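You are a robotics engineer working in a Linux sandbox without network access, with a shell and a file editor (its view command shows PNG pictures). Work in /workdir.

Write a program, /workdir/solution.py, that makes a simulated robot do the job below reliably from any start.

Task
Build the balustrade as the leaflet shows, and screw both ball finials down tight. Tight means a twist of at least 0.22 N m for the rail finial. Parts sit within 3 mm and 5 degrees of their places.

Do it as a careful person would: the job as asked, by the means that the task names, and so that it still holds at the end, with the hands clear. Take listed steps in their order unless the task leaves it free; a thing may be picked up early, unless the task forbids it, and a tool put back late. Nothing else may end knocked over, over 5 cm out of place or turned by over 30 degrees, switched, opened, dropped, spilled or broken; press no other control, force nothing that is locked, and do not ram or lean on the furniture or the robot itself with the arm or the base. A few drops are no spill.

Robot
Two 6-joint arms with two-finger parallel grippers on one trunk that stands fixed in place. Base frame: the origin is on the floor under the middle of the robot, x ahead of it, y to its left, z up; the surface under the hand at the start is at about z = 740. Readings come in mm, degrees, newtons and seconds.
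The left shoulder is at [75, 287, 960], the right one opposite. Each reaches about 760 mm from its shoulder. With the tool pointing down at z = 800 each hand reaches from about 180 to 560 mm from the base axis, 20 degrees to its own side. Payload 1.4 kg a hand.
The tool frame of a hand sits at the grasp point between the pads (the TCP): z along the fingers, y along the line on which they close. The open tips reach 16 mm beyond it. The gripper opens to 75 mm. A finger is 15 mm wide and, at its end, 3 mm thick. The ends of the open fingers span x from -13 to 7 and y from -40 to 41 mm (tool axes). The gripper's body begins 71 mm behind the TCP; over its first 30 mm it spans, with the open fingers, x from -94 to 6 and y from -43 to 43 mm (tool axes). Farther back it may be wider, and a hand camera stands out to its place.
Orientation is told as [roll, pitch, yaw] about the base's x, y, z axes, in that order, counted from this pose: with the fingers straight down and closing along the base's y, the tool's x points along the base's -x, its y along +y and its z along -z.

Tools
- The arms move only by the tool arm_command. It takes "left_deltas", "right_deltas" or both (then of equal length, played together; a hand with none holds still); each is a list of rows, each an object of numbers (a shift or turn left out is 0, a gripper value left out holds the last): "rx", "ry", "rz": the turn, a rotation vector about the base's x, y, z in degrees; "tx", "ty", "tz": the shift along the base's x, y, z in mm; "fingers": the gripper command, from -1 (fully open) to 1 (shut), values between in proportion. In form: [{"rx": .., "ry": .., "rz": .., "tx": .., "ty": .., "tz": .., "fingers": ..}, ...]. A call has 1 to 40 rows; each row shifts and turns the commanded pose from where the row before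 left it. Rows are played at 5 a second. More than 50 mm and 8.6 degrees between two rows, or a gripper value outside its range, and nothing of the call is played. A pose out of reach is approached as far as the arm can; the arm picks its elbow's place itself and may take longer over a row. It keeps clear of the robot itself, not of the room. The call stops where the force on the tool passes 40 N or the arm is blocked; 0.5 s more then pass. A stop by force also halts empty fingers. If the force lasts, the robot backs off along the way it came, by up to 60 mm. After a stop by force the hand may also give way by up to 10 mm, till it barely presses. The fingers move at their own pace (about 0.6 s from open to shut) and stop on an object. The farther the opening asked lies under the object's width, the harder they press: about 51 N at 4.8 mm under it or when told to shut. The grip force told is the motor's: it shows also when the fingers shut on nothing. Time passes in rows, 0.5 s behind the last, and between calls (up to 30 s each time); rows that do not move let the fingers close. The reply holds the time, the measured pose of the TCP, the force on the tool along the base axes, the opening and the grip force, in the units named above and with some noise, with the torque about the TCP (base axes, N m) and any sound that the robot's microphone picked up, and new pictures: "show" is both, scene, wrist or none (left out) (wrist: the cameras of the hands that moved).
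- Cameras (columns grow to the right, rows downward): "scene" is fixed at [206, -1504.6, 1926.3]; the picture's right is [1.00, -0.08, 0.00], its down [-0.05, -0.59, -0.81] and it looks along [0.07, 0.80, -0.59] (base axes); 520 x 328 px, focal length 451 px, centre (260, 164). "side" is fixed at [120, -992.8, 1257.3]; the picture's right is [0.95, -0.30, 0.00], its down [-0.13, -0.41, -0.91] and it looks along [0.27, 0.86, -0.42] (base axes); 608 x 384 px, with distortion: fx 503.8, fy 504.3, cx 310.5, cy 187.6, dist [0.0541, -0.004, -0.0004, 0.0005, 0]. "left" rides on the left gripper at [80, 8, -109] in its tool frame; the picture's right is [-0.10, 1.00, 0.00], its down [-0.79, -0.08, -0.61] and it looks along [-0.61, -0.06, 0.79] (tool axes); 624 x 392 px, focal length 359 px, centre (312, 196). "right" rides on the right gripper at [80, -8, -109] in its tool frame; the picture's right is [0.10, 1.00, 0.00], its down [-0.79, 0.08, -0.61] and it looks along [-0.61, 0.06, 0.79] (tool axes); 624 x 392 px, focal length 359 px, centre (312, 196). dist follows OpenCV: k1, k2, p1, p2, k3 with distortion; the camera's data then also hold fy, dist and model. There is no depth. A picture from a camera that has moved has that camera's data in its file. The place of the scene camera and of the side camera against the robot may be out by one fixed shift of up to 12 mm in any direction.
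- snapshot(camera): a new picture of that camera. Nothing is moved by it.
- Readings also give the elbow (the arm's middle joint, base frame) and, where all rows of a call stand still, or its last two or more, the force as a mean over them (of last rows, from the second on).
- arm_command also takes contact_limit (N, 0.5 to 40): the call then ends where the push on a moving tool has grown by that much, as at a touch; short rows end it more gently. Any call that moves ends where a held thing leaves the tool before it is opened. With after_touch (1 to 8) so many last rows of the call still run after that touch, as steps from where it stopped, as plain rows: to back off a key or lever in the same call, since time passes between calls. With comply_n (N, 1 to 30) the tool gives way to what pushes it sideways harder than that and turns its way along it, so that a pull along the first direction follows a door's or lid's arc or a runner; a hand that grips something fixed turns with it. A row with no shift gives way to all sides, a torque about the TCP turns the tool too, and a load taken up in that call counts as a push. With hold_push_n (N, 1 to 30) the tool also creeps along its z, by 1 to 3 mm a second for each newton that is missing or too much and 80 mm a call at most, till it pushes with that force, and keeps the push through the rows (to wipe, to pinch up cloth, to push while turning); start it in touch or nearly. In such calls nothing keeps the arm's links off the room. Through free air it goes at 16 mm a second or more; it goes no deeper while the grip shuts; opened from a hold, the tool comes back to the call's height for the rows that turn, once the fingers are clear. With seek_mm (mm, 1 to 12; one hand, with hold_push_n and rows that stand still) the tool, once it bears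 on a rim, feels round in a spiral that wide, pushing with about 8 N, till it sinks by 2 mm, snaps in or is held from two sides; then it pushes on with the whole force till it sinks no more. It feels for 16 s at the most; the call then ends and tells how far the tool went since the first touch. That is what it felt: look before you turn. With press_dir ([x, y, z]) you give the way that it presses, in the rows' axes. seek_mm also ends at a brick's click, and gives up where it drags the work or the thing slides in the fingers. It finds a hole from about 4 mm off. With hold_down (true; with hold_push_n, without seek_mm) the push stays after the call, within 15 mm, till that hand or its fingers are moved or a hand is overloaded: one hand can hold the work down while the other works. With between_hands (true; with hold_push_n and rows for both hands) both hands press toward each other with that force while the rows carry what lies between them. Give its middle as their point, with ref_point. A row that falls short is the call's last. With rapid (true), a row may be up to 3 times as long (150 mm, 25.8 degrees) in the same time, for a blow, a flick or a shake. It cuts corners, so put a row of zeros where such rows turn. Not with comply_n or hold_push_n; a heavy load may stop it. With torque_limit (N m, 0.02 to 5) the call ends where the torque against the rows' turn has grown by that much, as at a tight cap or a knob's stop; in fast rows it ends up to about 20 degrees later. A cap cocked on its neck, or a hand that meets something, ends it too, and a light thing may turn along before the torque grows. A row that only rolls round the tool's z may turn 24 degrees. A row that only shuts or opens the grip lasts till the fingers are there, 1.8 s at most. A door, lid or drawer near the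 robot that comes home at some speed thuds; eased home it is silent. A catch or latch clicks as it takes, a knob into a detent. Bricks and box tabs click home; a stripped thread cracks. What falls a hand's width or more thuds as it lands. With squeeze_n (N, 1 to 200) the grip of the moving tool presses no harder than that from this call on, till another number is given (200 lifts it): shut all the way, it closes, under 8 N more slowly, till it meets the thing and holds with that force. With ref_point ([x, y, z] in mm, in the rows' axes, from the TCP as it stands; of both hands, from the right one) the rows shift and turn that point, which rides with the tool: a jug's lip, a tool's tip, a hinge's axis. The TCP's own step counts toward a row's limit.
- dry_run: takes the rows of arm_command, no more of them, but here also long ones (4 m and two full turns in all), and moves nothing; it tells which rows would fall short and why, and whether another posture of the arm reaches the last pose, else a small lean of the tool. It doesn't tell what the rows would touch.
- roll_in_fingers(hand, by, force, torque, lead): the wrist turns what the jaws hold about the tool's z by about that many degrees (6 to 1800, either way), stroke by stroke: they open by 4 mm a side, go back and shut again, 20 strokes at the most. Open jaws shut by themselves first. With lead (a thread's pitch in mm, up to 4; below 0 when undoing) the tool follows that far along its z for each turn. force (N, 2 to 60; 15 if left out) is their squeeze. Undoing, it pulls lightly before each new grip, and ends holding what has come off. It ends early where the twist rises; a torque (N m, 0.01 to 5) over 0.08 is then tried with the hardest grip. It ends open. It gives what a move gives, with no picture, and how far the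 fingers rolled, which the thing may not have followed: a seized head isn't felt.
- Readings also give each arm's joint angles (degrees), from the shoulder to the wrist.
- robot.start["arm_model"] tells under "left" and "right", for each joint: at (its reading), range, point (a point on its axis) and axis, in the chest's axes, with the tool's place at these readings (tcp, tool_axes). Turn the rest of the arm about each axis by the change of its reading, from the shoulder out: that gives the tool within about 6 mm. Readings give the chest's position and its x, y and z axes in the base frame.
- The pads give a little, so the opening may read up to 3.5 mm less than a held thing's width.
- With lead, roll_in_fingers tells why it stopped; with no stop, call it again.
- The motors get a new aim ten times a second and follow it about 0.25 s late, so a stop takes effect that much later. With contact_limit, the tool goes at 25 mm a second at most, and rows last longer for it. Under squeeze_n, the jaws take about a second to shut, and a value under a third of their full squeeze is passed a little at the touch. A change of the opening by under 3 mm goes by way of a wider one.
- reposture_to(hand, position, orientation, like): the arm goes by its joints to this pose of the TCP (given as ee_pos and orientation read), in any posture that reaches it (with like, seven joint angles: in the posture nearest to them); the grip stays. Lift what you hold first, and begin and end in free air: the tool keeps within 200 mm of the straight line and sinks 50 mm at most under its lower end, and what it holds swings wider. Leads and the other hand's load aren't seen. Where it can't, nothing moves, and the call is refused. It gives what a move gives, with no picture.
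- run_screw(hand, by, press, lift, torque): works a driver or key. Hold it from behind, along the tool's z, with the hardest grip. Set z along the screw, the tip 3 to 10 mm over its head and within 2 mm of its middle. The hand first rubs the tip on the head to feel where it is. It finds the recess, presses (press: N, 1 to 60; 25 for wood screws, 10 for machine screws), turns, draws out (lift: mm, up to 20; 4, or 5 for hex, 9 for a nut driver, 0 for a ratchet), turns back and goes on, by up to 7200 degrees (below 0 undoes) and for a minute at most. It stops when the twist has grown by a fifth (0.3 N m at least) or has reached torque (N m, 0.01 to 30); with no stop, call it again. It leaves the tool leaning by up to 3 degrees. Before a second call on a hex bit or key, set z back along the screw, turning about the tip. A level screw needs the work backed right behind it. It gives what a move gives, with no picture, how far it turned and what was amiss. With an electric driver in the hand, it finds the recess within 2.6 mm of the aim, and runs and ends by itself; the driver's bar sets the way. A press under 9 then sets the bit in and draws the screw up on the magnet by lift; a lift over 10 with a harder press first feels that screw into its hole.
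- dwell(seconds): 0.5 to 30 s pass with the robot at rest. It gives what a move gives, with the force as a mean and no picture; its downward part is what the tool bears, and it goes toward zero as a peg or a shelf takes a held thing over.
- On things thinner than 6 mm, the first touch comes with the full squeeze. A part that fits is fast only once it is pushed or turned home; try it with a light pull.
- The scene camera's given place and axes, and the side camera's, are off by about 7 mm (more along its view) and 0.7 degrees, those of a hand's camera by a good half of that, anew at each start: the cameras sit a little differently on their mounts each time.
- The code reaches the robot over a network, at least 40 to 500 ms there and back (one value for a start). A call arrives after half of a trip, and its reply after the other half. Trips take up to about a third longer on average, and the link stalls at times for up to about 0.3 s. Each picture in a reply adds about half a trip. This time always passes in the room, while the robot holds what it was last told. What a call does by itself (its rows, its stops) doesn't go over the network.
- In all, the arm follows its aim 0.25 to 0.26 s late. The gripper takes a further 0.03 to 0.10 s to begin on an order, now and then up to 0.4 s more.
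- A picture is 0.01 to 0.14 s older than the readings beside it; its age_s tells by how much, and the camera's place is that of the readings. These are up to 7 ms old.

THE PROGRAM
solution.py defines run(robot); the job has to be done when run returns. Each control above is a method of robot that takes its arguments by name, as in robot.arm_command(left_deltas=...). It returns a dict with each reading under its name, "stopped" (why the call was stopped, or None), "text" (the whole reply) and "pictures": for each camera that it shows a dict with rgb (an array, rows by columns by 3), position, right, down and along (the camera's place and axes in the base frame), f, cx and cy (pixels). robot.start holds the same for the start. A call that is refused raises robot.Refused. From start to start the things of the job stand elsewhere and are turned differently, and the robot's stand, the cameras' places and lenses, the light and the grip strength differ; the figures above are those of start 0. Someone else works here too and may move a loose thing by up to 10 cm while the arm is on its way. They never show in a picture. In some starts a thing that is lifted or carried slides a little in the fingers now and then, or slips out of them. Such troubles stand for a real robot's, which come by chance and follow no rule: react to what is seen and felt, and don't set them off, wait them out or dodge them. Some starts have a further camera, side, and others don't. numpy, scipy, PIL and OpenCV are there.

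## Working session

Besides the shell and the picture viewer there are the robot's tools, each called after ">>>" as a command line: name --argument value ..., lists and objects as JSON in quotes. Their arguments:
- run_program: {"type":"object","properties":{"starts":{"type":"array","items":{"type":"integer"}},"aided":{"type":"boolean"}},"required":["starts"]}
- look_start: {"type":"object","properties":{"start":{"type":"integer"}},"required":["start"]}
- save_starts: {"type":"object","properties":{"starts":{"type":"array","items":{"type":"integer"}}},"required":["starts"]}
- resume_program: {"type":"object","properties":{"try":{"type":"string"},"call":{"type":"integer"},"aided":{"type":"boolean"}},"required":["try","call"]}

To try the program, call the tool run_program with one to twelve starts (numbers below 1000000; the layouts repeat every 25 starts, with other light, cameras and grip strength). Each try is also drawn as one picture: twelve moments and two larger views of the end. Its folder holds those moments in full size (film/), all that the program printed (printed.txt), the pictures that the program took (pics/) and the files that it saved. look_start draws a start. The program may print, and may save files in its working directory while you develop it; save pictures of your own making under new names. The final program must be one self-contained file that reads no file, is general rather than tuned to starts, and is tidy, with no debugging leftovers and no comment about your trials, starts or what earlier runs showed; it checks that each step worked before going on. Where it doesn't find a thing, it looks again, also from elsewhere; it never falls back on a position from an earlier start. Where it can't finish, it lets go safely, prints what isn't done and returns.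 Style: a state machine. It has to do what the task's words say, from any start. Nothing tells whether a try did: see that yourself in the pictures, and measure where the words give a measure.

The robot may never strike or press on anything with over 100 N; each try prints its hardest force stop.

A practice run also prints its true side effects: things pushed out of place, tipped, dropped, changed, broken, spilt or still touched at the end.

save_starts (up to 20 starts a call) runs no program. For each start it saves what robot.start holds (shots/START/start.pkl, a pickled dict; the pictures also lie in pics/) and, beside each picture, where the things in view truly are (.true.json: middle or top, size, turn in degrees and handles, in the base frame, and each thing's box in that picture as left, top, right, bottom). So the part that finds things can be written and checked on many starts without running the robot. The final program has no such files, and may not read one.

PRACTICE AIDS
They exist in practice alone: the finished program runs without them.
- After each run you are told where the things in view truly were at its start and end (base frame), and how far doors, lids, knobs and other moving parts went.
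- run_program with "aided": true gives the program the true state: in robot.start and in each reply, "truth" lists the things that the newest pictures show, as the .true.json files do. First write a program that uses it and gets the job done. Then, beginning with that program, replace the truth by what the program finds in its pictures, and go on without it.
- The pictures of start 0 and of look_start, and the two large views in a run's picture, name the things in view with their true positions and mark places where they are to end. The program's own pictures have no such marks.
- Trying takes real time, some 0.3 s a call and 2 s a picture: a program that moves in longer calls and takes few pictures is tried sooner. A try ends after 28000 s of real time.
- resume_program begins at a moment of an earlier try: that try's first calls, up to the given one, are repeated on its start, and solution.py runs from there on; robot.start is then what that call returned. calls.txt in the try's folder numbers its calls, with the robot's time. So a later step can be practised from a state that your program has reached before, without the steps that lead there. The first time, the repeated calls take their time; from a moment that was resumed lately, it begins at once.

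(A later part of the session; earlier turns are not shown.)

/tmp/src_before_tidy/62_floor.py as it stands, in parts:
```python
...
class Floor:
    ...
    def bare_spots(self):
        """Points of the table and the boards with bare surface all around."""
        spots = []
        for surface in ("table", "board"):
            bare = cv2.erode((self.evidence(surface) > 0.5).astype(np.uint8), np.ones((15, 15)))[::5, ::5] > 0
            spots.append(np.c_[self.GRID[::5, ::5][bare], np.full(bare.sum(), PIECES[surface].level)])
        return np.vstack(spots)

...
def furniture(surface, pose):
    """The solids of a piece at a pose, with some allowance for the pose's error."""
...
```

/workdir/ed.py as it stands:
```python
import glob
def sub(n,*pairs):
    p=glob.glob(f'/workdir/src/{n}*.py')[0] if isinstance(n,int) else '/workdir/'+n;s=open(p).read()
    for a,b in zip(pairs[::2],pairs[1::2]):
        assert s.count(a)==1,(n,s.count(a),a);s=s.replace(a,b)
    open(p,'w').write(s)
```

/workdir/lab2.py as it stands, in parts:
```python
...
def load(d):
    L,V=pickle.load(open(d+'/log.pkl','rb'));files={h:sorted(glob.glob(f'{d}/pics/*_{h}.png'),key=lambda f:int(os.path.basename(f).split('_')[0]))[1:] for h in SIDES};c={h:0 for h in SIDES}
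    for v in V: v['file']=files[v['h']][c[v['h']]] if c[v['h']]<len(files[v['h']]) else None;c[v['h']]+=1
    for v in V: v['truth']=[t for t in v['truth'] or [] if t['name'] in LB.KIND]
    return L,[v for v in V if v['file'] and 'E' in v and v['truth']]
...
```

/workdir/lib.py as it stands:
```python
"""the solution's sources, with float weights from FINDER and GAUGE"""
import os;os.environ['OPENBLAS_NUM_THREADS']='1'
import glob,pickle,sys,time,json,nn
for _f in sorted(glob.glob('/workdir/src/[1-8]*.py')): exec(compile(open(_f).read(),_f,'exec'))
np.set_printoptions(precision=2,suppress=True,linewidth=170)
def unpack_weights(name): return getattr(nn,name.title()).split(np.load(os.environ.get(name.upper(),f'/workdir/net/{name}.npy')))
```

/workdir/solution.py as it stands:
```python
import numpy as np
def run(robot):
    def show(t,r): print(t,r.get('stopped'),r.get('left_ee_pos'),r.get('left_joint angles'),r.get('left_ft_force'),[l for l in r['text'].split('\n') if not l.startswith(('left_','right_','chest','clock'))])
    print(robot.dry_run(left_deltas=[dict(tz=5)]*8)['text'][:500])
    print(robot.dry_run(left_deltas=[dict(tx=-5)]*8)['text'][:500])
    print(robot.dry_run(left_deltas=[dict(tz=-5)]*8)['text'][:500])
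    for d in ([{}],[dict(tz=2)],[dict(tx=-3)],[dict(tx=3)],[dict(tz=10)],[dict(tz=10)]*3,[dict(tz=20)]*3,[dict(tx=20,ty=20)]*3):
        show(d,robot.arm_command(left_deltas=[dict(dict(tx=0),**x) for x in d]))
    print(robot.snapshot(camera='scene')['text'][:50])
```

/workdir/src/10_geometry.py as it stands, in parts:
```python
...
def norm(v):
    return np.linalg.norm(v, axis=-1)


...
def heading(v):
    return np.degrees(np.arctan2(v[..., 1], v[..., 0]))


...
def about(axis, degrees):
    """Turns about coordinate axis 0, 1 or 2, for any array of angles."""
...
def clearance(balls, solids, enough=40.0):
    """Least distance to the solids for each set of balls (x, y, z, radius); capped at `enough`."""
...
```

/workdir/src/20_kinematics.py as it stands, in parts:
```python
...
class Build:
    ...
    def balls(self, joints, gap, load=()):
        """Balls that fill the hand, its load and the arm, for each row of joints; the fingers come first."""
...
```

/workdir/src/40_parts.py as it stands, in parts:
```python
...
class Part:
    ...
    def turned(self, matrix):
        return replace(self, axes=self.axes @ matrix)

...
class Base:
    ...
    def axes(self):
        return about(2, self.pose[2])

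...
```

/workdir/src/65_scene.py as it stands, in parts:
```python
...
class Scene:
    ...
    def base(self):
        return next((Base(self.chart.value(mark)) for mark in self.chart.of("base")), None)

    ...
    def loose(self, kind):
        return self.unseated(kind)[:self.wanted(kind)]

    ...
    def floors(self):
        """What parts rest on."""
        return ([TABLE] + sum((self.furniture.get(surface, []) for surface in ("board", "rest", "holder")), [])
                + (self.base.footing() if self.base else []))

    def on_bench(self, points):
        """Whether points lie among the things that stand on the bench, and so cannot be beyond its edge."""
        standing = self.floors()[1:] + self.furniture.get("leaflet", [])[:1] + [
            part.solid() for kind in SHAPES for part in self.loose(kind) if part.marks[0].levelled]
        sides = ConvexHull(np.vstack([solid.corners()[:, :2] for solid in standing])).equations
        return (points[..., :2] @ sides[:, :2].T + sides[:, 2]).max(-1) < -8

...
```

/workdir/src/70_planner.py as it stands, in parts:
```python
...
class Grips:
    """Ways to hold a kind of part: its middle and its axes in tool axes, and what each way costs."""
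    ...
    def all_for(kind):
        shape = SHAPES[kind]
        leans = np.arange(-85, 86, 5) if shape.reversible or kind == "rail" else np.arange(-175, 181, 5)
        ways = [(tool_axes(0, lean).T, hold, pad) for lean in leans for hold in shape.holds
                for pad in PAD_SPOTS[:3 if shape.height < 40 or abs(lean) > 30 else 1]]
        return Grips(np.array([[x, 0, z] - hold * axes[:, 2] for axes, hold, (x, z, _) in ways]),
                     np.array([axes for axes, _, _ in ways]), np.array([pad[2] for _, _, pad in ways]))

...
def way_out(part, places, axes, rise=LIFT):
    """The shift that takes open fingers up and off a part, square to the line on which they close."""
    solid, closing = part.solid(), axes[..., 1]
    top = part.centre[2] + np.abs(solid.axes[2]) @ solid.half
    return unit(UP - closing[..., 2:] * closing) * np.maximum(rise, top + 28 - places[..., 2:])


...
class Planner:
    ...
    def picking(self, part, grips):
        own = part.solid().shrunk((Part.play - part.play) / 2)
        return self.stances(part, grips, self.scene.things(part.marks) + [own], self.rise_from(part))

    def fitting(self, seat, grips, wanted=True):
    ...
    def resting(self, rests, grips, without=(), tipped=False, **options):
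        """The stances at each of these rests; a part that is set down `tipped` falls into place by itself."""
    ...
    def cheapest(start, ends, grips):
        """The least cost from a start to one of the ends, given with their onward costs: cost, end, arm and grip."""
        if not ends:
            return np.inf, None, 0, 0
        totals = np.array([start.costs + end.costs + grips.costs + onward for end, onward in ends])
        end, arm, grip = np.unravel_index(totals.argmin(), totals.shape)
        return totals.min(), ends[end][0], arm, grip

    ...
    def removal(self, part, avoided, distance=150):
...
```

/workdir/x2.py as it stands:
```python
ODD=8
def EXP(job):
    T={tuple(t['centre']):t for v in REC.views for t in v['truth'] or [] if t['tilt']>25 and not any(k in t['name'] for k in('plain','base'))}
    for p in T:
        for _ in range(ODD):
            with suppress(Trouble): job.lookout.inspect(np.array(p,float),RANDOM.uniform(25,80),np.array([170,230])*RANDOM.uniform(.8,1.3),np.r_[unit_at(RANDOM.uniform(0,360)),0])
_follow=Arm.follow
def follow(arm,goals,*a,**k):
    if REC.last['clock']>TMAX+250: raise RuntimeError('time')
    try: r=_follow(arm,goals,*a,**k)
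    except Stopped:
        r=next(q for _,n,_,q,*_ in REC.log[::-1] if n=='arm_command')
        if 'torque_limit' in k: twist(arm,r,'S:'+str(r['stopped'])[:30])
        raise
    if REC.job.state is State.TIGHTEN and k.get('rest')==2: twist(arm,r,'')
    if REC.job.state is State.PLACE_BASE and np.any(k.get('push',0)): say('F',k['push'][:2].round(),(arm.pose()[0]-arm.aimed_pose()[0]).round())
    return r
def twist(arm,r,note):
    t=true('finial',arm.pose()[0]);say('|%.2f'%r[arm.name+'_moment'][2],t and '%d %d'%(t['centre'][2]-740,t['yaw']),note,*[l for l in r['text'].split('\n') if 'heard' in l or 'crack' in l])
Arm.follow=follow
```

```bash
cd /workdir && grep -n -i "rod" runs/028_start458/dev.txt | cut -c1-220 | head -60; echo; grep -n -i "rod" runs/028_start421/dev.txt | cut -c1-220 | head -40
```

```text
22:886/343 PICK rod L70 [614. 261. 837.] t0 REST e [ 1.8 -1.1 -0.3] gap 10.9
29:1059/408 PICK rod L65 [621. 323. 837.] t0  e [ 2.5  0.9 -0.3] gap 10.7
31:1099/423 CHECK look True 96.3 t0 true [0. 0.] z97 t0 Step 3: the rod is in place.
32:1121/433 PICK rod L65 [627. 384. 836.] t0  e [ 1.9  1.8 -0.6] gap 10.8
34:1168/452 CHECK look False None true [-0.8 -0.2] z97 t0 Trouble: the rod is not seen to be in its seat.
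35:1189/461 TAKE_STOCK Step 3: the rod is in place.
36:1215/472 PICK rod L-75 [401. 280. 762.] t89  e [-0.6  1.1 -0.6] gap 10.7
38:1266/488 CHECK look True 96.1 t0 true [-0.2  0.6] z97 t180 Step 3: the rod is in place.

8:453/168 PICK rod L50 [560. 416. 837.] t0 REST e [ 1.2 -0.7  0.3] gap 10.8
18:660/254 PICK rod L50 [560. 477. 837.] t0  e [0.5 2.3 0.1] gap 10.8
20:705/270 CHECK look True 96.2 t0 true [-1.  -0.1] z97 t0 Step 3: the rod is in place.
21:726/279 PICK rod L50 [561. 356. 837.] t0  e [0.8 1.1 0.2] gap 10.8
23:766/295 CHECK look True 96.4 t0 true [-0.1 -0.2] z97 t0 Step 3: the rod is in place.
24:794/307 PICK rod L75 [414. 422. 762.] t89  e [0.7 1.4 0.9] gap 10.8
26:842/326 CHECK look False None true [-0.9  0.1] z97 t0 Trouble: the rod is not seen to be in its seat.
27:997/398 TAKE_STOCK Step 3: the rod is in place.
```

```bash
cd /workdir && python3 - <<'E'
from ed import sub
sub(70,'''        outside, gap = places + way_out(part, places, axes, rise), part.opening
''','''        outside, gap = places + way_out(part, places, axes, rise), part.opening
        graze = 1.8 * (part.kind == "rod" and part.tilt > 50)   # beside a lying rod, the fingertips may touch the bench
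''','places[live] + drop * UP, axes[live], gap, floors, things)','places[live] + (drop + graze) * UP, axes[live], gap, floors, things)',
'''        return [part for part in parts if clearance(part.balls(), things) > 12 and self.scene.on_bench(part.balls()).all()
                and clearance(part.balls() + [0, 0, 4, 0], self.scene.floors()) > 0]''',
'''        return [part for part in parts if self.scene.on_bench(part.balls()).all()
                and clearance(part.balls(), things) > 12
                and clearance(part.balls() + [0, 0, 4, 0], self.scene.floors()) > 0]''',
'''                if clearance(rest.part.balls(), avoided, 200) > distance]''',
'''                if clearance(rest.part.balls(), avoided, 200) > distance and norm(rest.part.centre - part.centre) > 30]''')
E
awk 'length>120{print FILENAME": "FNR}' src/*; (python3 fake.py 8 > /tmp/f8.txt 2>&1 &) ; time python3 fake.py 21 14; sleep 20; cat /tmp/f8.txt
```

```text
21 seated 16 t 1843 pics 119 cpu 46 base [-182.   19.] P P P P P L50 cover:2.1/57 L25 (rest cover up 0) L55 cover:2.1/12 L50 rod:2.2/-4 L50 rod:2.4/-3 L50 rod:2.1/-4 L55 sleeve:2.7/-4 L25 cup:1.4/59 L65 (rest sleeve up 2) L60 sleeve:2.1/12 R45 bead:1.9/-3 R60 urn:2.9/-3 L55 bead:2.8/-4 L35 R50 !TOUCH FIT -2 L-10 R55 (rest finial up 1) L55 finial:3.4/1 L50 finial:2.5/2
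14 seated 11 t 1006 pics 100 cpu 28 base [0. 0.] L-20 cover:0.9/44 L-15 (rest cover up 7) L-20 cover:0.7/45 L45 rod:2.1/-3 L45 rod:1.8/-3 L45 L-55 L-35 L-40 R45 (rest bead up -0) L55 L55 L-45 (rest bead up 1) L15 L0 (rest collar up -1) L55 (rest finial up 0) [there is no way to take the rail to its seat.] [there is no way to take the rail to its seat.] [there is no way to take the rail to its seat.]
8 seated 16 t 2060 pics 147 cpu 68 base [-135.   -3.] P P P P P P P L70 (rest rod lying 14) L0 (rest cover up 0) L55 cover:2.2/10 L-40 (rest rod lying 13) L60 (rest cover up 13) L55 cover:2.2/13 L75 rod:1.6/-5 L-85 (rest rod lying -1) L75 rod:2.2/-5 L65 rod:2.0/-4 L-45 R55 sleeve:2.8/-5 L55 sleeve:2.3/-4 R55 urn:2.8/-5 R50 bead:1.7/-4 R45 L40 rail:1.7/-5 R50 !TOUCH FIT -2 R55 !TOUCH FIT -3 collar:1.8/-4 R55 finial:1.7/1 R60
real	1m28.468s
user	1m25.914s
sys	0m1.072s
```

```bash
cd /workdir && grep -n -i "rail" runs/028_start414/dev.txt | cut -c1-200 | head; sed -n 1,60p runs/028_start414/dev.txt | cut -c1-150 | grep PICK; DUMP=1 MAXT=0 python3 fake.py 14; cat > t11.py <<'E'
from fake import *
import fake,builtins
P=builtins.print
F,job=pickle.load(open('/tmp/job.pkl','rb'))
pl,sc=job.planner,job.scene
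K=job.seat.kind
seat=job.seat;part=sc.loose(K)[0];P(part.centre,part.axes.round(2),sc.base.pose)
g=Grips.all_for(K);lean=np.degrees(np.arctan2(-g.axes[:,0,2],-g.axes[:,2,2])).round()
st=pl.picking(part,g);fin=pl.fitting(seat,g)
def sh(n,s):
    for a in(0,1):
        ok=np.isfinite(s.costs[a]);P(n,a,ok.sum(),sorted(set(lean[ok].astype(int).tolist())),s.costs[a].min().round(1))
sh('pick',st);sh('fit',fin)
P(len(sc.floor.bare_spots()))
rests=pl.rests(K,True,part.marks)
for r,t in zip(rests,pl.resting(rests,g,part.marks)):
    P(r.centre.round(),r.axes[:,0].round(2),'to seat',round(pl.cheapest(t,[(fin,0)],g)[0],1),'from start',round(pl.cheapest(st,[(t,0)],g)[0],1));sh('   ',t)
for k in SHAPES:
    for p in sc.loose(k): P(k,p.centre.round())
E
python3 t11.py
```

```text
41:925/400 PICK rail L-30 [297. 129. 749.] t0 REST e [1.1 0.5 0.3] gap 35.9
45:1049/445 PICK rail L-30 [581. 120. 764.] t0 REST e [ 0.  -0.4 -0.1] gap 35.9
47:1132/477 PICK rail L45 [580. 120. 764.] t0 REST e [ 0.3  0.6 -0.2] gap 35.7 Trouble: the left arm was held up: stopped in row 7 (left hand): the held thing left the tool; the commanded pose is now 
48:1176/495 PICK rail L40 [587. 118. 764.] t10 REST e [ 1.4 -0.1  0.8] gap 36.8
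50:1217/517 PICK rail L15 [540. 283. 750.] t0  e [ 1.3 -0.6 -3.3] gap 35.9
52:1267/536 CHECK look True 178.5 t0 true [-1.4  0. ] z179 t0 Step 6: the rail is in place.
133/56 PICK cover L50 [ 59. 551. 755.] t16 REST e [ 1.9  0.9 -1.1] gap 48.5
173/73 PICK cover L55 [561. 101. 764.] t0  e [-2.   1.1 -0. ] gap 48.1
227/100 PICK cover L-15 [329. 575. 749.] t0  e [1.  0.7 0.1] gap 48.3
277/123 PICK rod L45 [197. 596. 837.] t0  e [1.8 1.6 0.2] gap 10.7
332/146 PICK rod L45 [242. 557. 837.] t0  e [0.1 0.7 0. ] gap 10.7
390/170 PICK rod L45 [289. 519. 837.] t0  e [ 0.7 -0.1  0.4] gap 10.7
450/193 PICK sleeve L-55 [139. 586. 778.] t0  e [0.3 1.8 0.1] gap 21.6
507/221 PICK cup L-35 [273. 659. 755.] t0  e [ 0.7 -0.4 -0. ] gap 36.1
559/246 PICK sleeve L-40 [522. 307. 763.] t0  e [ 0.9 -0.5 -0.1] gap 21.6
627/271 PICK bead R45 [703. -73. 757.] t9 REST Trouble: the fingers do not get round the bead.
663/285 PICK bead L-45 [664. 233. 760.] t91 REST e [-0.5 -0.9  0.3] gap 37.8
701/303 PICK bead L-35 [421. 199. 757.] t0  e [ 1.1 -0.4  0.5] gap 37.6
756/329 PICK urn L55 [622. -28. 786.] t0  e [-2.1  0.4 -0.1] gap 44.5
821/355 PICK bead R60 [703. -73. 757.] t9 REST e [-0.2 -2.  -0.3] gap 37.8
870/374 PICK bead L55 [561. -57. 772.] t0  e [1.5 0.6 0.4] gap 37.6
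925/400 PICK rail L-30 [297. 129. 749.] t0 REST e [1.1 0.5 0.3] gap 35.9
995/425 PICK collar L5 [513. 177. 746.] t0 REST e [ 0.6  0.3 -0. ] gap 33.4
1049/445 PICK rail L-30 [581. 120. 764.] t0 REST e [ 0.  -0.4 -0.1] gap 35.9
1132/477 PICK rail L45 [580. 120. 764.] t0 REST e [ 0.3  0.6 -0.2] gap 35.7 Trouble: the left arm was held up: stopped in row 7 (left hand): the held 
1176/495 PICK rail L40 [587. 118. 764.] t10 REST e [ 1.4 -0.1  0.8] gap 36.8
1217/517 PICK rail L15 [540. 283. 750.] t0  e [ 1.3 -0.6 -3.3] gap 35.9
1284/544 PICK collar L50 [160. 558. 761.] t0  e [1.2 2.  0. ] gap 33.2
1322/562 PICK collar L20 [470.  11. 761.] t0  e [-2.2 -1.1 -0.2] gap 33.4
1372/585 PICK finial L55 [666.  90. 778.] t0  e [nan nan nan] gap 33.6
14 seated 11 t 965 pics 96 cpu 27 base [0. 0.] L-20 cover:0.9/44 L-15 (rest cover up 7) L-20 cover:0.7/45 L45 rod:2.1/-3 L45 rod:1.8/-3 L45 L-55 L-35 L-40 R45 (rest bead up -0) L55 L55 L-45 (rest bead up 1) L15 L0 (rest collar up -1) L55 (rest finial up 0) [there is no way to take the rail to its seat.]
[297.3  128.12 749.38] [[-0.69 -0.72 -0.  ]
 [ 0.72 -0.69  0.  ]
 [-0.    0.    1.  ]] [411.68 391.76  44.95]
pick 0 0 [] inf
pick 1 0 [] inf
fit 0 43 [5, 10, 15, 20, 25, 30, 35, 40] 1.0
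fit 1 0 [] inf
435
rail [297. 128. 749.]
collar [513. 177. 746.]
collar [260. 459. 761.]
finial [607. 164. 778.]
finial [560.  60. 778.]
```

```bash
cd /workdir && cat >> t11.py <<'E'
P('---')
for k,v in sc.furniture.items():
    for s in v: P(k,s.centre.round(),np.round(s.half),round(float(heading(s.axes[:,0]))),'clear to part',clearance(part.balls(),[s],100).round(1))
P('true',[ (s.centre.round(),np.round(s.half),round(float(heading(s.axes[:,0])))) for s in F.furn])
for moved in [part, replace(part, play=7.0)] + [part.turned(about(0, slant)) for slant in (10, -10, 15, -15, 20, -20, 25, -25)]:
    st=pl.picking(moved,g);sh('pick',st)
    try: m=pl.removal(moved,ROBOT_BODY,60);P('ok',m.rest.centre)
    except Trouble as e: P(e)
E
python3 t11.py | sed -n '/---/,$p'
```

```text
---
board [594.  34. 748.] [151. 116.   8.] 46 clear to part 6.6
board [173. 470. 748.] [151. 116.   8.] 51 clear to part 44.6
rest [311. 193. 746.] [ 28. 135.   6.] 48 clear to part -1.7
rest [378. 132. 751.] [28 28 11] 48 clear to part 11.4
rest [244. 253. 751.] [28 28 11] 48 clear to part -1.7
holder [241. 556. 767.] [20 88 12] 52 clear to part 100.0
leaflet [872. 203. 872.] [156 245   8] 36 clear to part 100.0
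leaflet [944. 254. 805.] [ 85 245  65] 36 clear to part 100.0
true [(array([242., 557., 767.]), array([20, 88, 12]), 51), (array([175., 471., 748.]), array([151., 116.,   8.]), 51), (array([597.,  39., 748.]), array([151., 116.,   8.]), 45), (array([312., 193., 746.]), array([ 28., 135.,   6.]), 47), (array([378., 133., 751.]), array([28, 28, 11]), 47), (array([245., 254., 751.]), array([28, 28, 11]), 47), (array([861., 218., 872.]), array([156, 212,   8]), 36), (array([932., 270., 805.]), array([ 85, 212,  65]), 36)]
pick 0 0 [] inf
pick 1 0 [] inf
the rail cannot be moved aside
pick 0 48 [-30, -25, -20, -15, -10, -5, 0, 5, 10, 15, 20, 25, 30, 35, 40, 45] 1.3
pick 1 51 [-35, -30, -25, -20, -15, -10, -5, 0, 5, 10, 15, 20, 25, 30, 35, 40, 45] 1.4
the rail cannot be moved aside
pick 0 0 [] inf
pick 1 0 [] inf
the rail cannot be moved aside
pick 0 4 [-10, -5, 0, 5] 2.3
pick 1 6 [-10, -5, 0, 5, 10, 15] 2.5
the rail cannot be moved aside
pick 0 0 [] inf
pick 1 0 [] inf
the rail cannot be moved aside
pick 0 1 [0] 2.4
pick 1 2 [0, 5] 2.6
the rail cannot be moved aside
pick 0 0 [] inf
pick 1 0 [] inf
the rail cannot be moved aside
pick 0 0 [] inf
pick 1 0 [] inf
the rail cannot be moved aside
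pick 0 0 [] inf
pick 1 0 [] inf
the rail cannot be moved aside
pick 0 0 [] inf
pick 1 0 [] inf
the rail cannot be moved aside
```

```bash
cd /workdir && python3 - <<'E'
from ed import sub
sub(70,'''        while len(chosen) < (5 if lying else 14) and np.isfinite(ranks).any():
            chosen.append(spots[ranks.argmax()])
            ranks[norm(spots - chosen[-1]) < (130 if lying else 75)] = -np.inf
''','''        count, spacing = (5, 130) if lying and kind != "rail" else (14, 75)
        while len(chosen) < count and np.isfinite(ranks).any():
            chosen.append(spots[ranks.argmax()])
            ranks[norm(spots - chosen[-1]) < spacing] = -np.inf
''','''    def route(self, part, seat):
        """The next move on a part's best way to its seat, by way of rests where one grip cannot do it."""
''','''    def next_move(self, part, seat):
        return self.route(part, seat) or self.freeing(part, seat)

    def route(self, part, seat):
        """The first move of a part's best way to its seat, by way of rests where one grip cannot do it; or None."""
''','''        return self.freeing(part)

    def freeing(self, part):''','''        return None

    def freeing(self, part, seat):''',
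'''                    return self.removal(moved, ROBOT_BODY, 60)
''','''                    return (moved.play < part.play and self.route(moved, seat)) or self.removal(moved, ROBOT_BODY, 60)
''')
sub(85,'self.planner.route(part, self.seat)','self.planner.next_move(part, self.seat)')
E
grep -n "route\|freeing" devrun.py x2.py; awk 'length>120{print FILENAME": "FNR}' src/*; (python3 fake.py 14 4 6 > /tmp/f8.txt 2>&1 &) ; time python3 fake.py 9 10 11; sleep 5; cat /tmp/f8.txt
```

```text
9 seated 16 t 1743 pics 116 cpu 39 base [-97.  52.] P R-5 (rest cover up -0) R55 cover:2.5/12 L-30 cover:0.4/29 L60 rod:2.3/-6 L50 rod:1.9/-4 R65 rod:2.3/-4 L-30 (rest sleeve up -1) R60 sleeve:1.7/-4 L50 (rest cup up -1) R-35 cup:1.7/-4 L-45 R50 R20 R20 R30 R45 collar:1.8/-3 R-15 R-50 (rest finial up -0) R55 finial:2.2/2 R50
10 seated 16 t 1692 pics 113 cpu 45 base [-97. -37.] P P P P (rest bead up 1) P L-35 cover:1.6/58 R50 cover:1.9/58 L60 rod:2.0/-5 L65 rod:2.4/-5 L70 rod:2.2/-5 L55 cup:2.4/-3 L-45 (rest sleeve up -1) R60 sleeve:2.1/3 R60 sleeve:2.4/3 R60 urn:2.4/-4 R55 bead:2.5/-4 R55 bead:2.1/-4 R30 R45 collar:1.7/-3 R50 R50 finial:1.6/2 R55
11 seated 16 t 1618 pics 105 cpu 28 base [-31. -14.] P P L55 cover:2.7/11 R50 cover:1.9/59 L50 rod:2.4/-4 L55 rod:2.6/-4 L55 rod:2.3/-4 L60 sleeve:3.1/-5 R55 L55 sleeve:2.2/-5 R50 R60 R30 R30 R55 !TOUCH FIT -3 collar:2.1/-6 R20 R-15 (rest finial up -0) L50 finial:2.4/3 R50
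14 seated 16 t 1586 pics 108 cpu 28 base [0. 0.] L-20 cover:0.9/44 L-15 (rest cover up 7) L-20 cover:0.7/45 L45 rod:2.1/-3 L45 rod:1.8/-3 L45 L-55 L-35 L-40 R45 (rest bead up -0) L55 L55 L-45 (rest bead up 1) L15 L15 L50 L5 L55 finial:2.0/2 L50 finial:2.3/4
4 seated 16 t 1738 pics 108 cpu 32 base [-38.  77.] P P L55 L55 cover:1.8/14 L50 rod:2.1/-4 L50 L50 rod:1.8/-3 L55 sleeve:1.5/72 L-35 cup:1.6/-4 L55 sleeve:2.9/-4 R-35 (rest bead up 1) L55 L25 urn:0.7/30 R40 bead:1.9/58 L35 L50 L55 R-45 (rest finial up -1) L55 finial:3.1/2 R55 finial:1.9/2
6 seated 16 t 1620 pics 103 cpu 30 base [-4. 27.] P R55 cover:2.7/10 L-10 (rest cover up 7) R55 R75 rod:2.2/-5 L50 rod:2.6/-4 L50 rod:1.8/-4 L60 sleeve:2.1/-5 L35 cup:0.7/74 L55 R45 bead:2.2/43 R35 urn:1.8/29 R-40 R30 L55 R15 L55 finial:2.9/2 R45
real	2m16.494s
user	2m13.007s
sys	0m1.442s
```

```bash
cd /workdir && python3 build.py && cp solution.py sol_B.py && mkdir -p bak && cp -r src bak/src_B && cat mk.sh; cat patch.py; cat train.py; ls lab | sed 's/_start.*\././' | sort | uniq -c | tail -30; df -h . | tail -1; ls -la net | tail -20
```

```text
626282 chars
#!/bin/bash
# mk.sh runs... : labels and patches
cd /workdir
for d in "$@"; do python3 lab2.py $d && HARD=1 python3 patch.py lab/$(basename $d).ix; done
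"""patch.py files.ix : cuts the gauge's patches; with HARD=1 the finder's false candidates serve as negatives"""
from nn import *
unit=lambda v:v/np.linalg.norm(v)
K=np.array([[F,0,C[0]],[0,F,C[1]],[0,0,1]])
def cut(im,ray,up,ang,n=112,half=25.5,nearest=False):
    z=unit(ray);x=unit(np.cross(-up+[1e-4,0,0],z));A=np.c_[x,np.cross(z,x),z];k=1 if nearest or ang*F<1.3*half else 2;s=ang/half/k;c=(n*k-1)/2;H=K@A@[[s,0,-c*s],[0,s,-c*s],[0,0,1]]
    if nearest: return cv2.warpPerspective(im,np.array([[.5,0,-.25],[0,.5,-.25],[0,0,1]])@H,(n,n),flags=cv2.WARP_INVERSE_MAP|cv2.INTER_NEAREST),A
    p=cv2.warpPerspective(im,H,(n*k,n*k),flags=cv2.WARP_INVERSE_MAP|cv2.INTER_LINEAR);return cv2.resize(p,(n,n),interpolation=cv2.INTER_AREA),A
FULL=np.array([1]*9+[1.7,1.6,1.8,2.2,1.9,1.7,1.8,.8,.7,1.2,1.6,1.6])
if __name__=='__main__':
  if 'HARD' in os.environ: import lib;eye=lib.Eye()
  for f in sys.argv[1:]:
    D=Data([f]);r=np.random.default_rng(0);P=[];o=open(f[:-2]+'pb.tmp','wb')
    def put(p,kind,axis,weight,often,doubt,size,pic,row):
        b=cv2.imencode('.jpg',p[...,::-1],[cv2.IMWRITE_JPEG_QUALITY,95])[1].tobytes();P.append((kind,axis,weight,often,doubt,size,o.tell(),len(b),pic,row));o.write(b)
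    for n,e in enumerate(D.I):
        im,ids=D.read(e);T=e['T'].astype(float);d=np.linalg.norm(T[:,1:4],axis=1);ang=SPAN[T[:,0].astype(int)]/d
        for k,t in enumerate(T):
            if t[3]<20 or (abs(t[1:3]/t[3]*F)>C+.2*ang[k]*F).any() or d[k]>900 or t[7]==0: continue
            m,A=cut(ids,t[1:4],e['up'],ang[k],32,12,True);sure,maybe=[(m==32+k+b).sum()/144/FULL[int(t[0])] for b in(0,128)]
            if t[0]>18: el=abs(t[1:4]@e['up'])/d[k];sure,maybe=np.array([sure,maybe])/max(el,.25)*((m[14:18,14:18]&127)==32+k).any()
            if sure+.6*maybe<.3: continue
            put(cut(im,t[1:4],e['up'],ang[k])[0],t[0],t[4:7]@A,t[7],min(1,280/d[k])**1.5*(3 if odd(t,e['up']) else 1)*(e['focus'][k] if 'focus' in e else 1),.3*(sure<.2),ang[k]*F,n,k)
        cand=[(unit(np.r_[r.uniform(-1,1,2)*C,F]),np.exp(r.uniform(2.2,4))/F,.3)]
        yy,xx=np.nonzero((ids>=6)&(ids<9))
        if len(yy): i=r.integers(len(yy));cand.append((unit(np.r_[2*xx[i]-C[0],2*yy[i]-C[1],F]),np.exp(r.uniform(2.2,4))/F,.6))
        if 'HARD' in os.environ: cand+=[(ray,a,1.5) for ray,a in eye.candidates(lib.View(None,im,F,None,None))]
        for ray,a,often in cand:
            off=np.linalg.norm(T[:,1:4]/d[:,None]-ray,axis=1)
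            if ((off<1.05*np.maximum(ang,a))).any() or any(np.linalg.norm(unit(g[:3])-ray)<g[3]/np.linalg.norm(g[:3]) for g in e.get('vague',[])): continue
            put(cut(im,ray,e['up'],a)[0],0,(0,0,1),0,often,e.get('loose',0),a*F,n,-1)
    o.close();os.replace(f[:-2]+'pb.tmp',f[:-2]+'pb');np.save(f[:-2]+'px.npy',np.array(P,PATCH));os.close(D.I[0]['fd'])
"""train.py Finder|Gauge out minutes lr [from] ; env DATA (globs), BOOST (dict), PROCS, QUANT (step as share of a layer's spread)"""
from nn import *
import multiprocessing as mp,collections
N=globals()[sys.argv[1]];out,mins,lr=sys.argv[2],float(sys.argv[3]),float(sys.argv[4]);Q=float(os.environ.get('QUANT',0));SIZE=N.size();split=N.split
D=N.data(sorted(f[:-3] for g in os.environ.get('DATA','lab/*.ix').split() for f in glob.glob(g)));print(len(D.I),'items',SIZE,'weights',flush=True)
sh=np.frombuffer(mp.RawArray('f',4*SIZE),f4).reshape(4,SIZE);V,M,S,EMA=sh;steps=mp.RawValue('i',0);lock=mp.Lock()
if len(sys.argv)>5: V[:]=np.load(sys.argv[5])
else: N.init(V)
EMA[:]=V;t0=time.time()
def ortho(A):
    T=A.shape[0]<A.shape[1];A=(A.T if T else A)/(np.linalg.norm(A)+1e-12)
    for _ in range(5): B=A.T@A;A=3.4445*A+A@(-4.775*B+2.0315*B@B)
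    return A.T if T else A
def quantised(v):
    v=v.copy()
    for k,(w,b) in split(v).items(): s=w.std()*Q*(.15 if k in('stem','out') else .5 if len(w)==1 else 1);w[:]=np.round(w/s)*s
    return v
def work(n):
    os.nice(10);r=np.random.default_rng([n,int(t0)]);W=V.copy();net=N(W);st=collections.defaultdict(lambda:np.zeros(2));last=time.time();U=np.zeros(SIZE,f4);gn=None
    while (t:=(time.time()-t0)/60/mins)<1:
        W[:]=quantised(V) if Q else V;net.refresh();net.g[:]=0;net.batch(D,r,t,st);g=net.g;a=float(np.linalg.norm(g));gn=gn or a
        if not np.isfinite(a): continue
        g/=max(a/1.5,gn);gn=.98*gn+.02*min(a,3*gn)
        with lock:
            steps.value+=1;k=steps.value;M[:]=.9*M+.1*g;S[:]=.99*S+.01*g*g
        rate=lr*min(k/100,(1-t)+.005);U[:]=.9*M+.1*g;A=split(U/(np.sqrt(S/(1-.99**k))+1e-9));P=split(V)
        for key,(w,b) in split(U).items():
            b[:]=.5*A[key][1]
            if key=='out': w[:]=.25*A[key][0]
            else: w[:]=ortho(w.reshape(-1,w.shape[2])).reshape(w.shape)*(.2*max(w.shape[0]*w.shape[1],w.shape[2])**.5)+.04*P[key][0]
        with lock: V[:]-=rate*U;EMA[:]+=.01*(V-EMA)
        if n==0 and time.time()-last>max(59,mins*4-2):
            last=time.time();print('%.0f min step %d'%(t*mins,k),*('%s %.4f'%(a,b[0]/b[1]) for a,b in st.items()),flush=True);st.clear();np.save(out,V if Q else EMA)
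ps=[mp.get_context('fork').Process(target=work,args=(n,)) for n in range(int(os.environ.get('PROCS',2)))]
[p.start() for p in ps];[p.join() for p in ps];np.save(out,V if Q else EMA);print('done',steps.value)
     10 027.npy
     10 027.pb
      1 a.txt
      1 b.txt
      1 furn0.pkl
      1 furn1.pkl
      1 furn10.pkl
      1 furn11.pkl
      1 furn12.pkl
      1 furn13.pkl
      1 furn14.pkl
      1 furn15.pkl
      1 furn16.pkl
      1 furn17.pkl
      1 furn18.pkl
      1 furn19.pkl
      1 furn2.pkl
      1 furn20.pkl
      1 furn21.pkl
      1 furn22.pkl
      1 furn23.pkl
      1 furn24.pkl
      1 furn3.pkl
      1 furn4.pkl
      1 furn5.pkl
      1 furn6.pkl
      1 furn7.pkl
      1 furn8.pkl
      1 furn9.pkl
      1 hold
/dev/vda        252G   15G   67G  18% /
-rw-r--r--  1 agent agent    1149 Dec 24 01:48 g2.log
-rw-r--r--  1 agent agent  999680 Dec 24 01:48 g2.npy
-rw-r--r--  1 agent agent    1153 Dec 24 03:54 g3.log
-rw-r--r--  1 agent agent  999680 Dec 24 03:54 g3.npy
-rw-r--r--  1 agent agent    1145 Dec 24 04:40 g4.log
-rw-r--r--  1 agent agent  999680 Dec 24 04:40 g4.npy
-rw-r--r--  1 agent agent    1155 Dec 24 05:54 g5.log
-rw-r--r--  1 agent agent  999680 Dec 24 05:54 g5.npy
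-rw-r--r--  1 agent agent    1154 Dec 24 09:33 g6.log
-rw-r--r--  1 agent agent  999680 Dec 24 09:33 g6.npy
-rw-r--r--  1 agent agent    1163 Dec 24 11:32 g7.log
-rw-r--r--  1 agent agent  999680 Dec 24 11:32 g7.npy
-rw-r--r--  1 agent agent    1154 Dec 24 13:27 g8.log
-rw-r--r--  1 agent agent  999680 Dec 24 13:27 g8.npy
lrwxrwxrwx  1 agent agent       6 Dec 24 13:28 gauge.npy -> g8.npy
-rw-r--r--  1 agent agent       5 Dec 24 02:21 gauge.q
-rw-r--r--  1 agent agent 1397056 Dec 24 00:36 r1.npy
-rw-r--r--  1 agent agent    1874 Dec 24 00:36 r1.txt
-rw-r--r--  1 agent agent 1397056 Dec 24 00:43 x1.npy
-rw-r--r--  1 agent agent 1397056 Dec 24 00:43 x2.npy
```

```bash
cd /workdir && cat > bg.sh <<'E'
#!/bin/bash
cd /workdir; export OPENBLAS_NUM_THREADS=1
./mk.sh runs/028_start*
mv lab/028_start432.* lab/028_start426.* lab/hold/
HARD=1 python3 patch.py lab/027_start*.ix
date
BOOST="{'027':2,'028':2.5}" PROCS=1 python3 train.py Gauge net/g9.npy 40 0.0012 net/g8.npy > net/g9.log
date
E
chmod +x bg.sh; nohup nice -n 15 ./bg.sh > bg.log 2>&1 &
sleep 1
```

```text
(no output)
```

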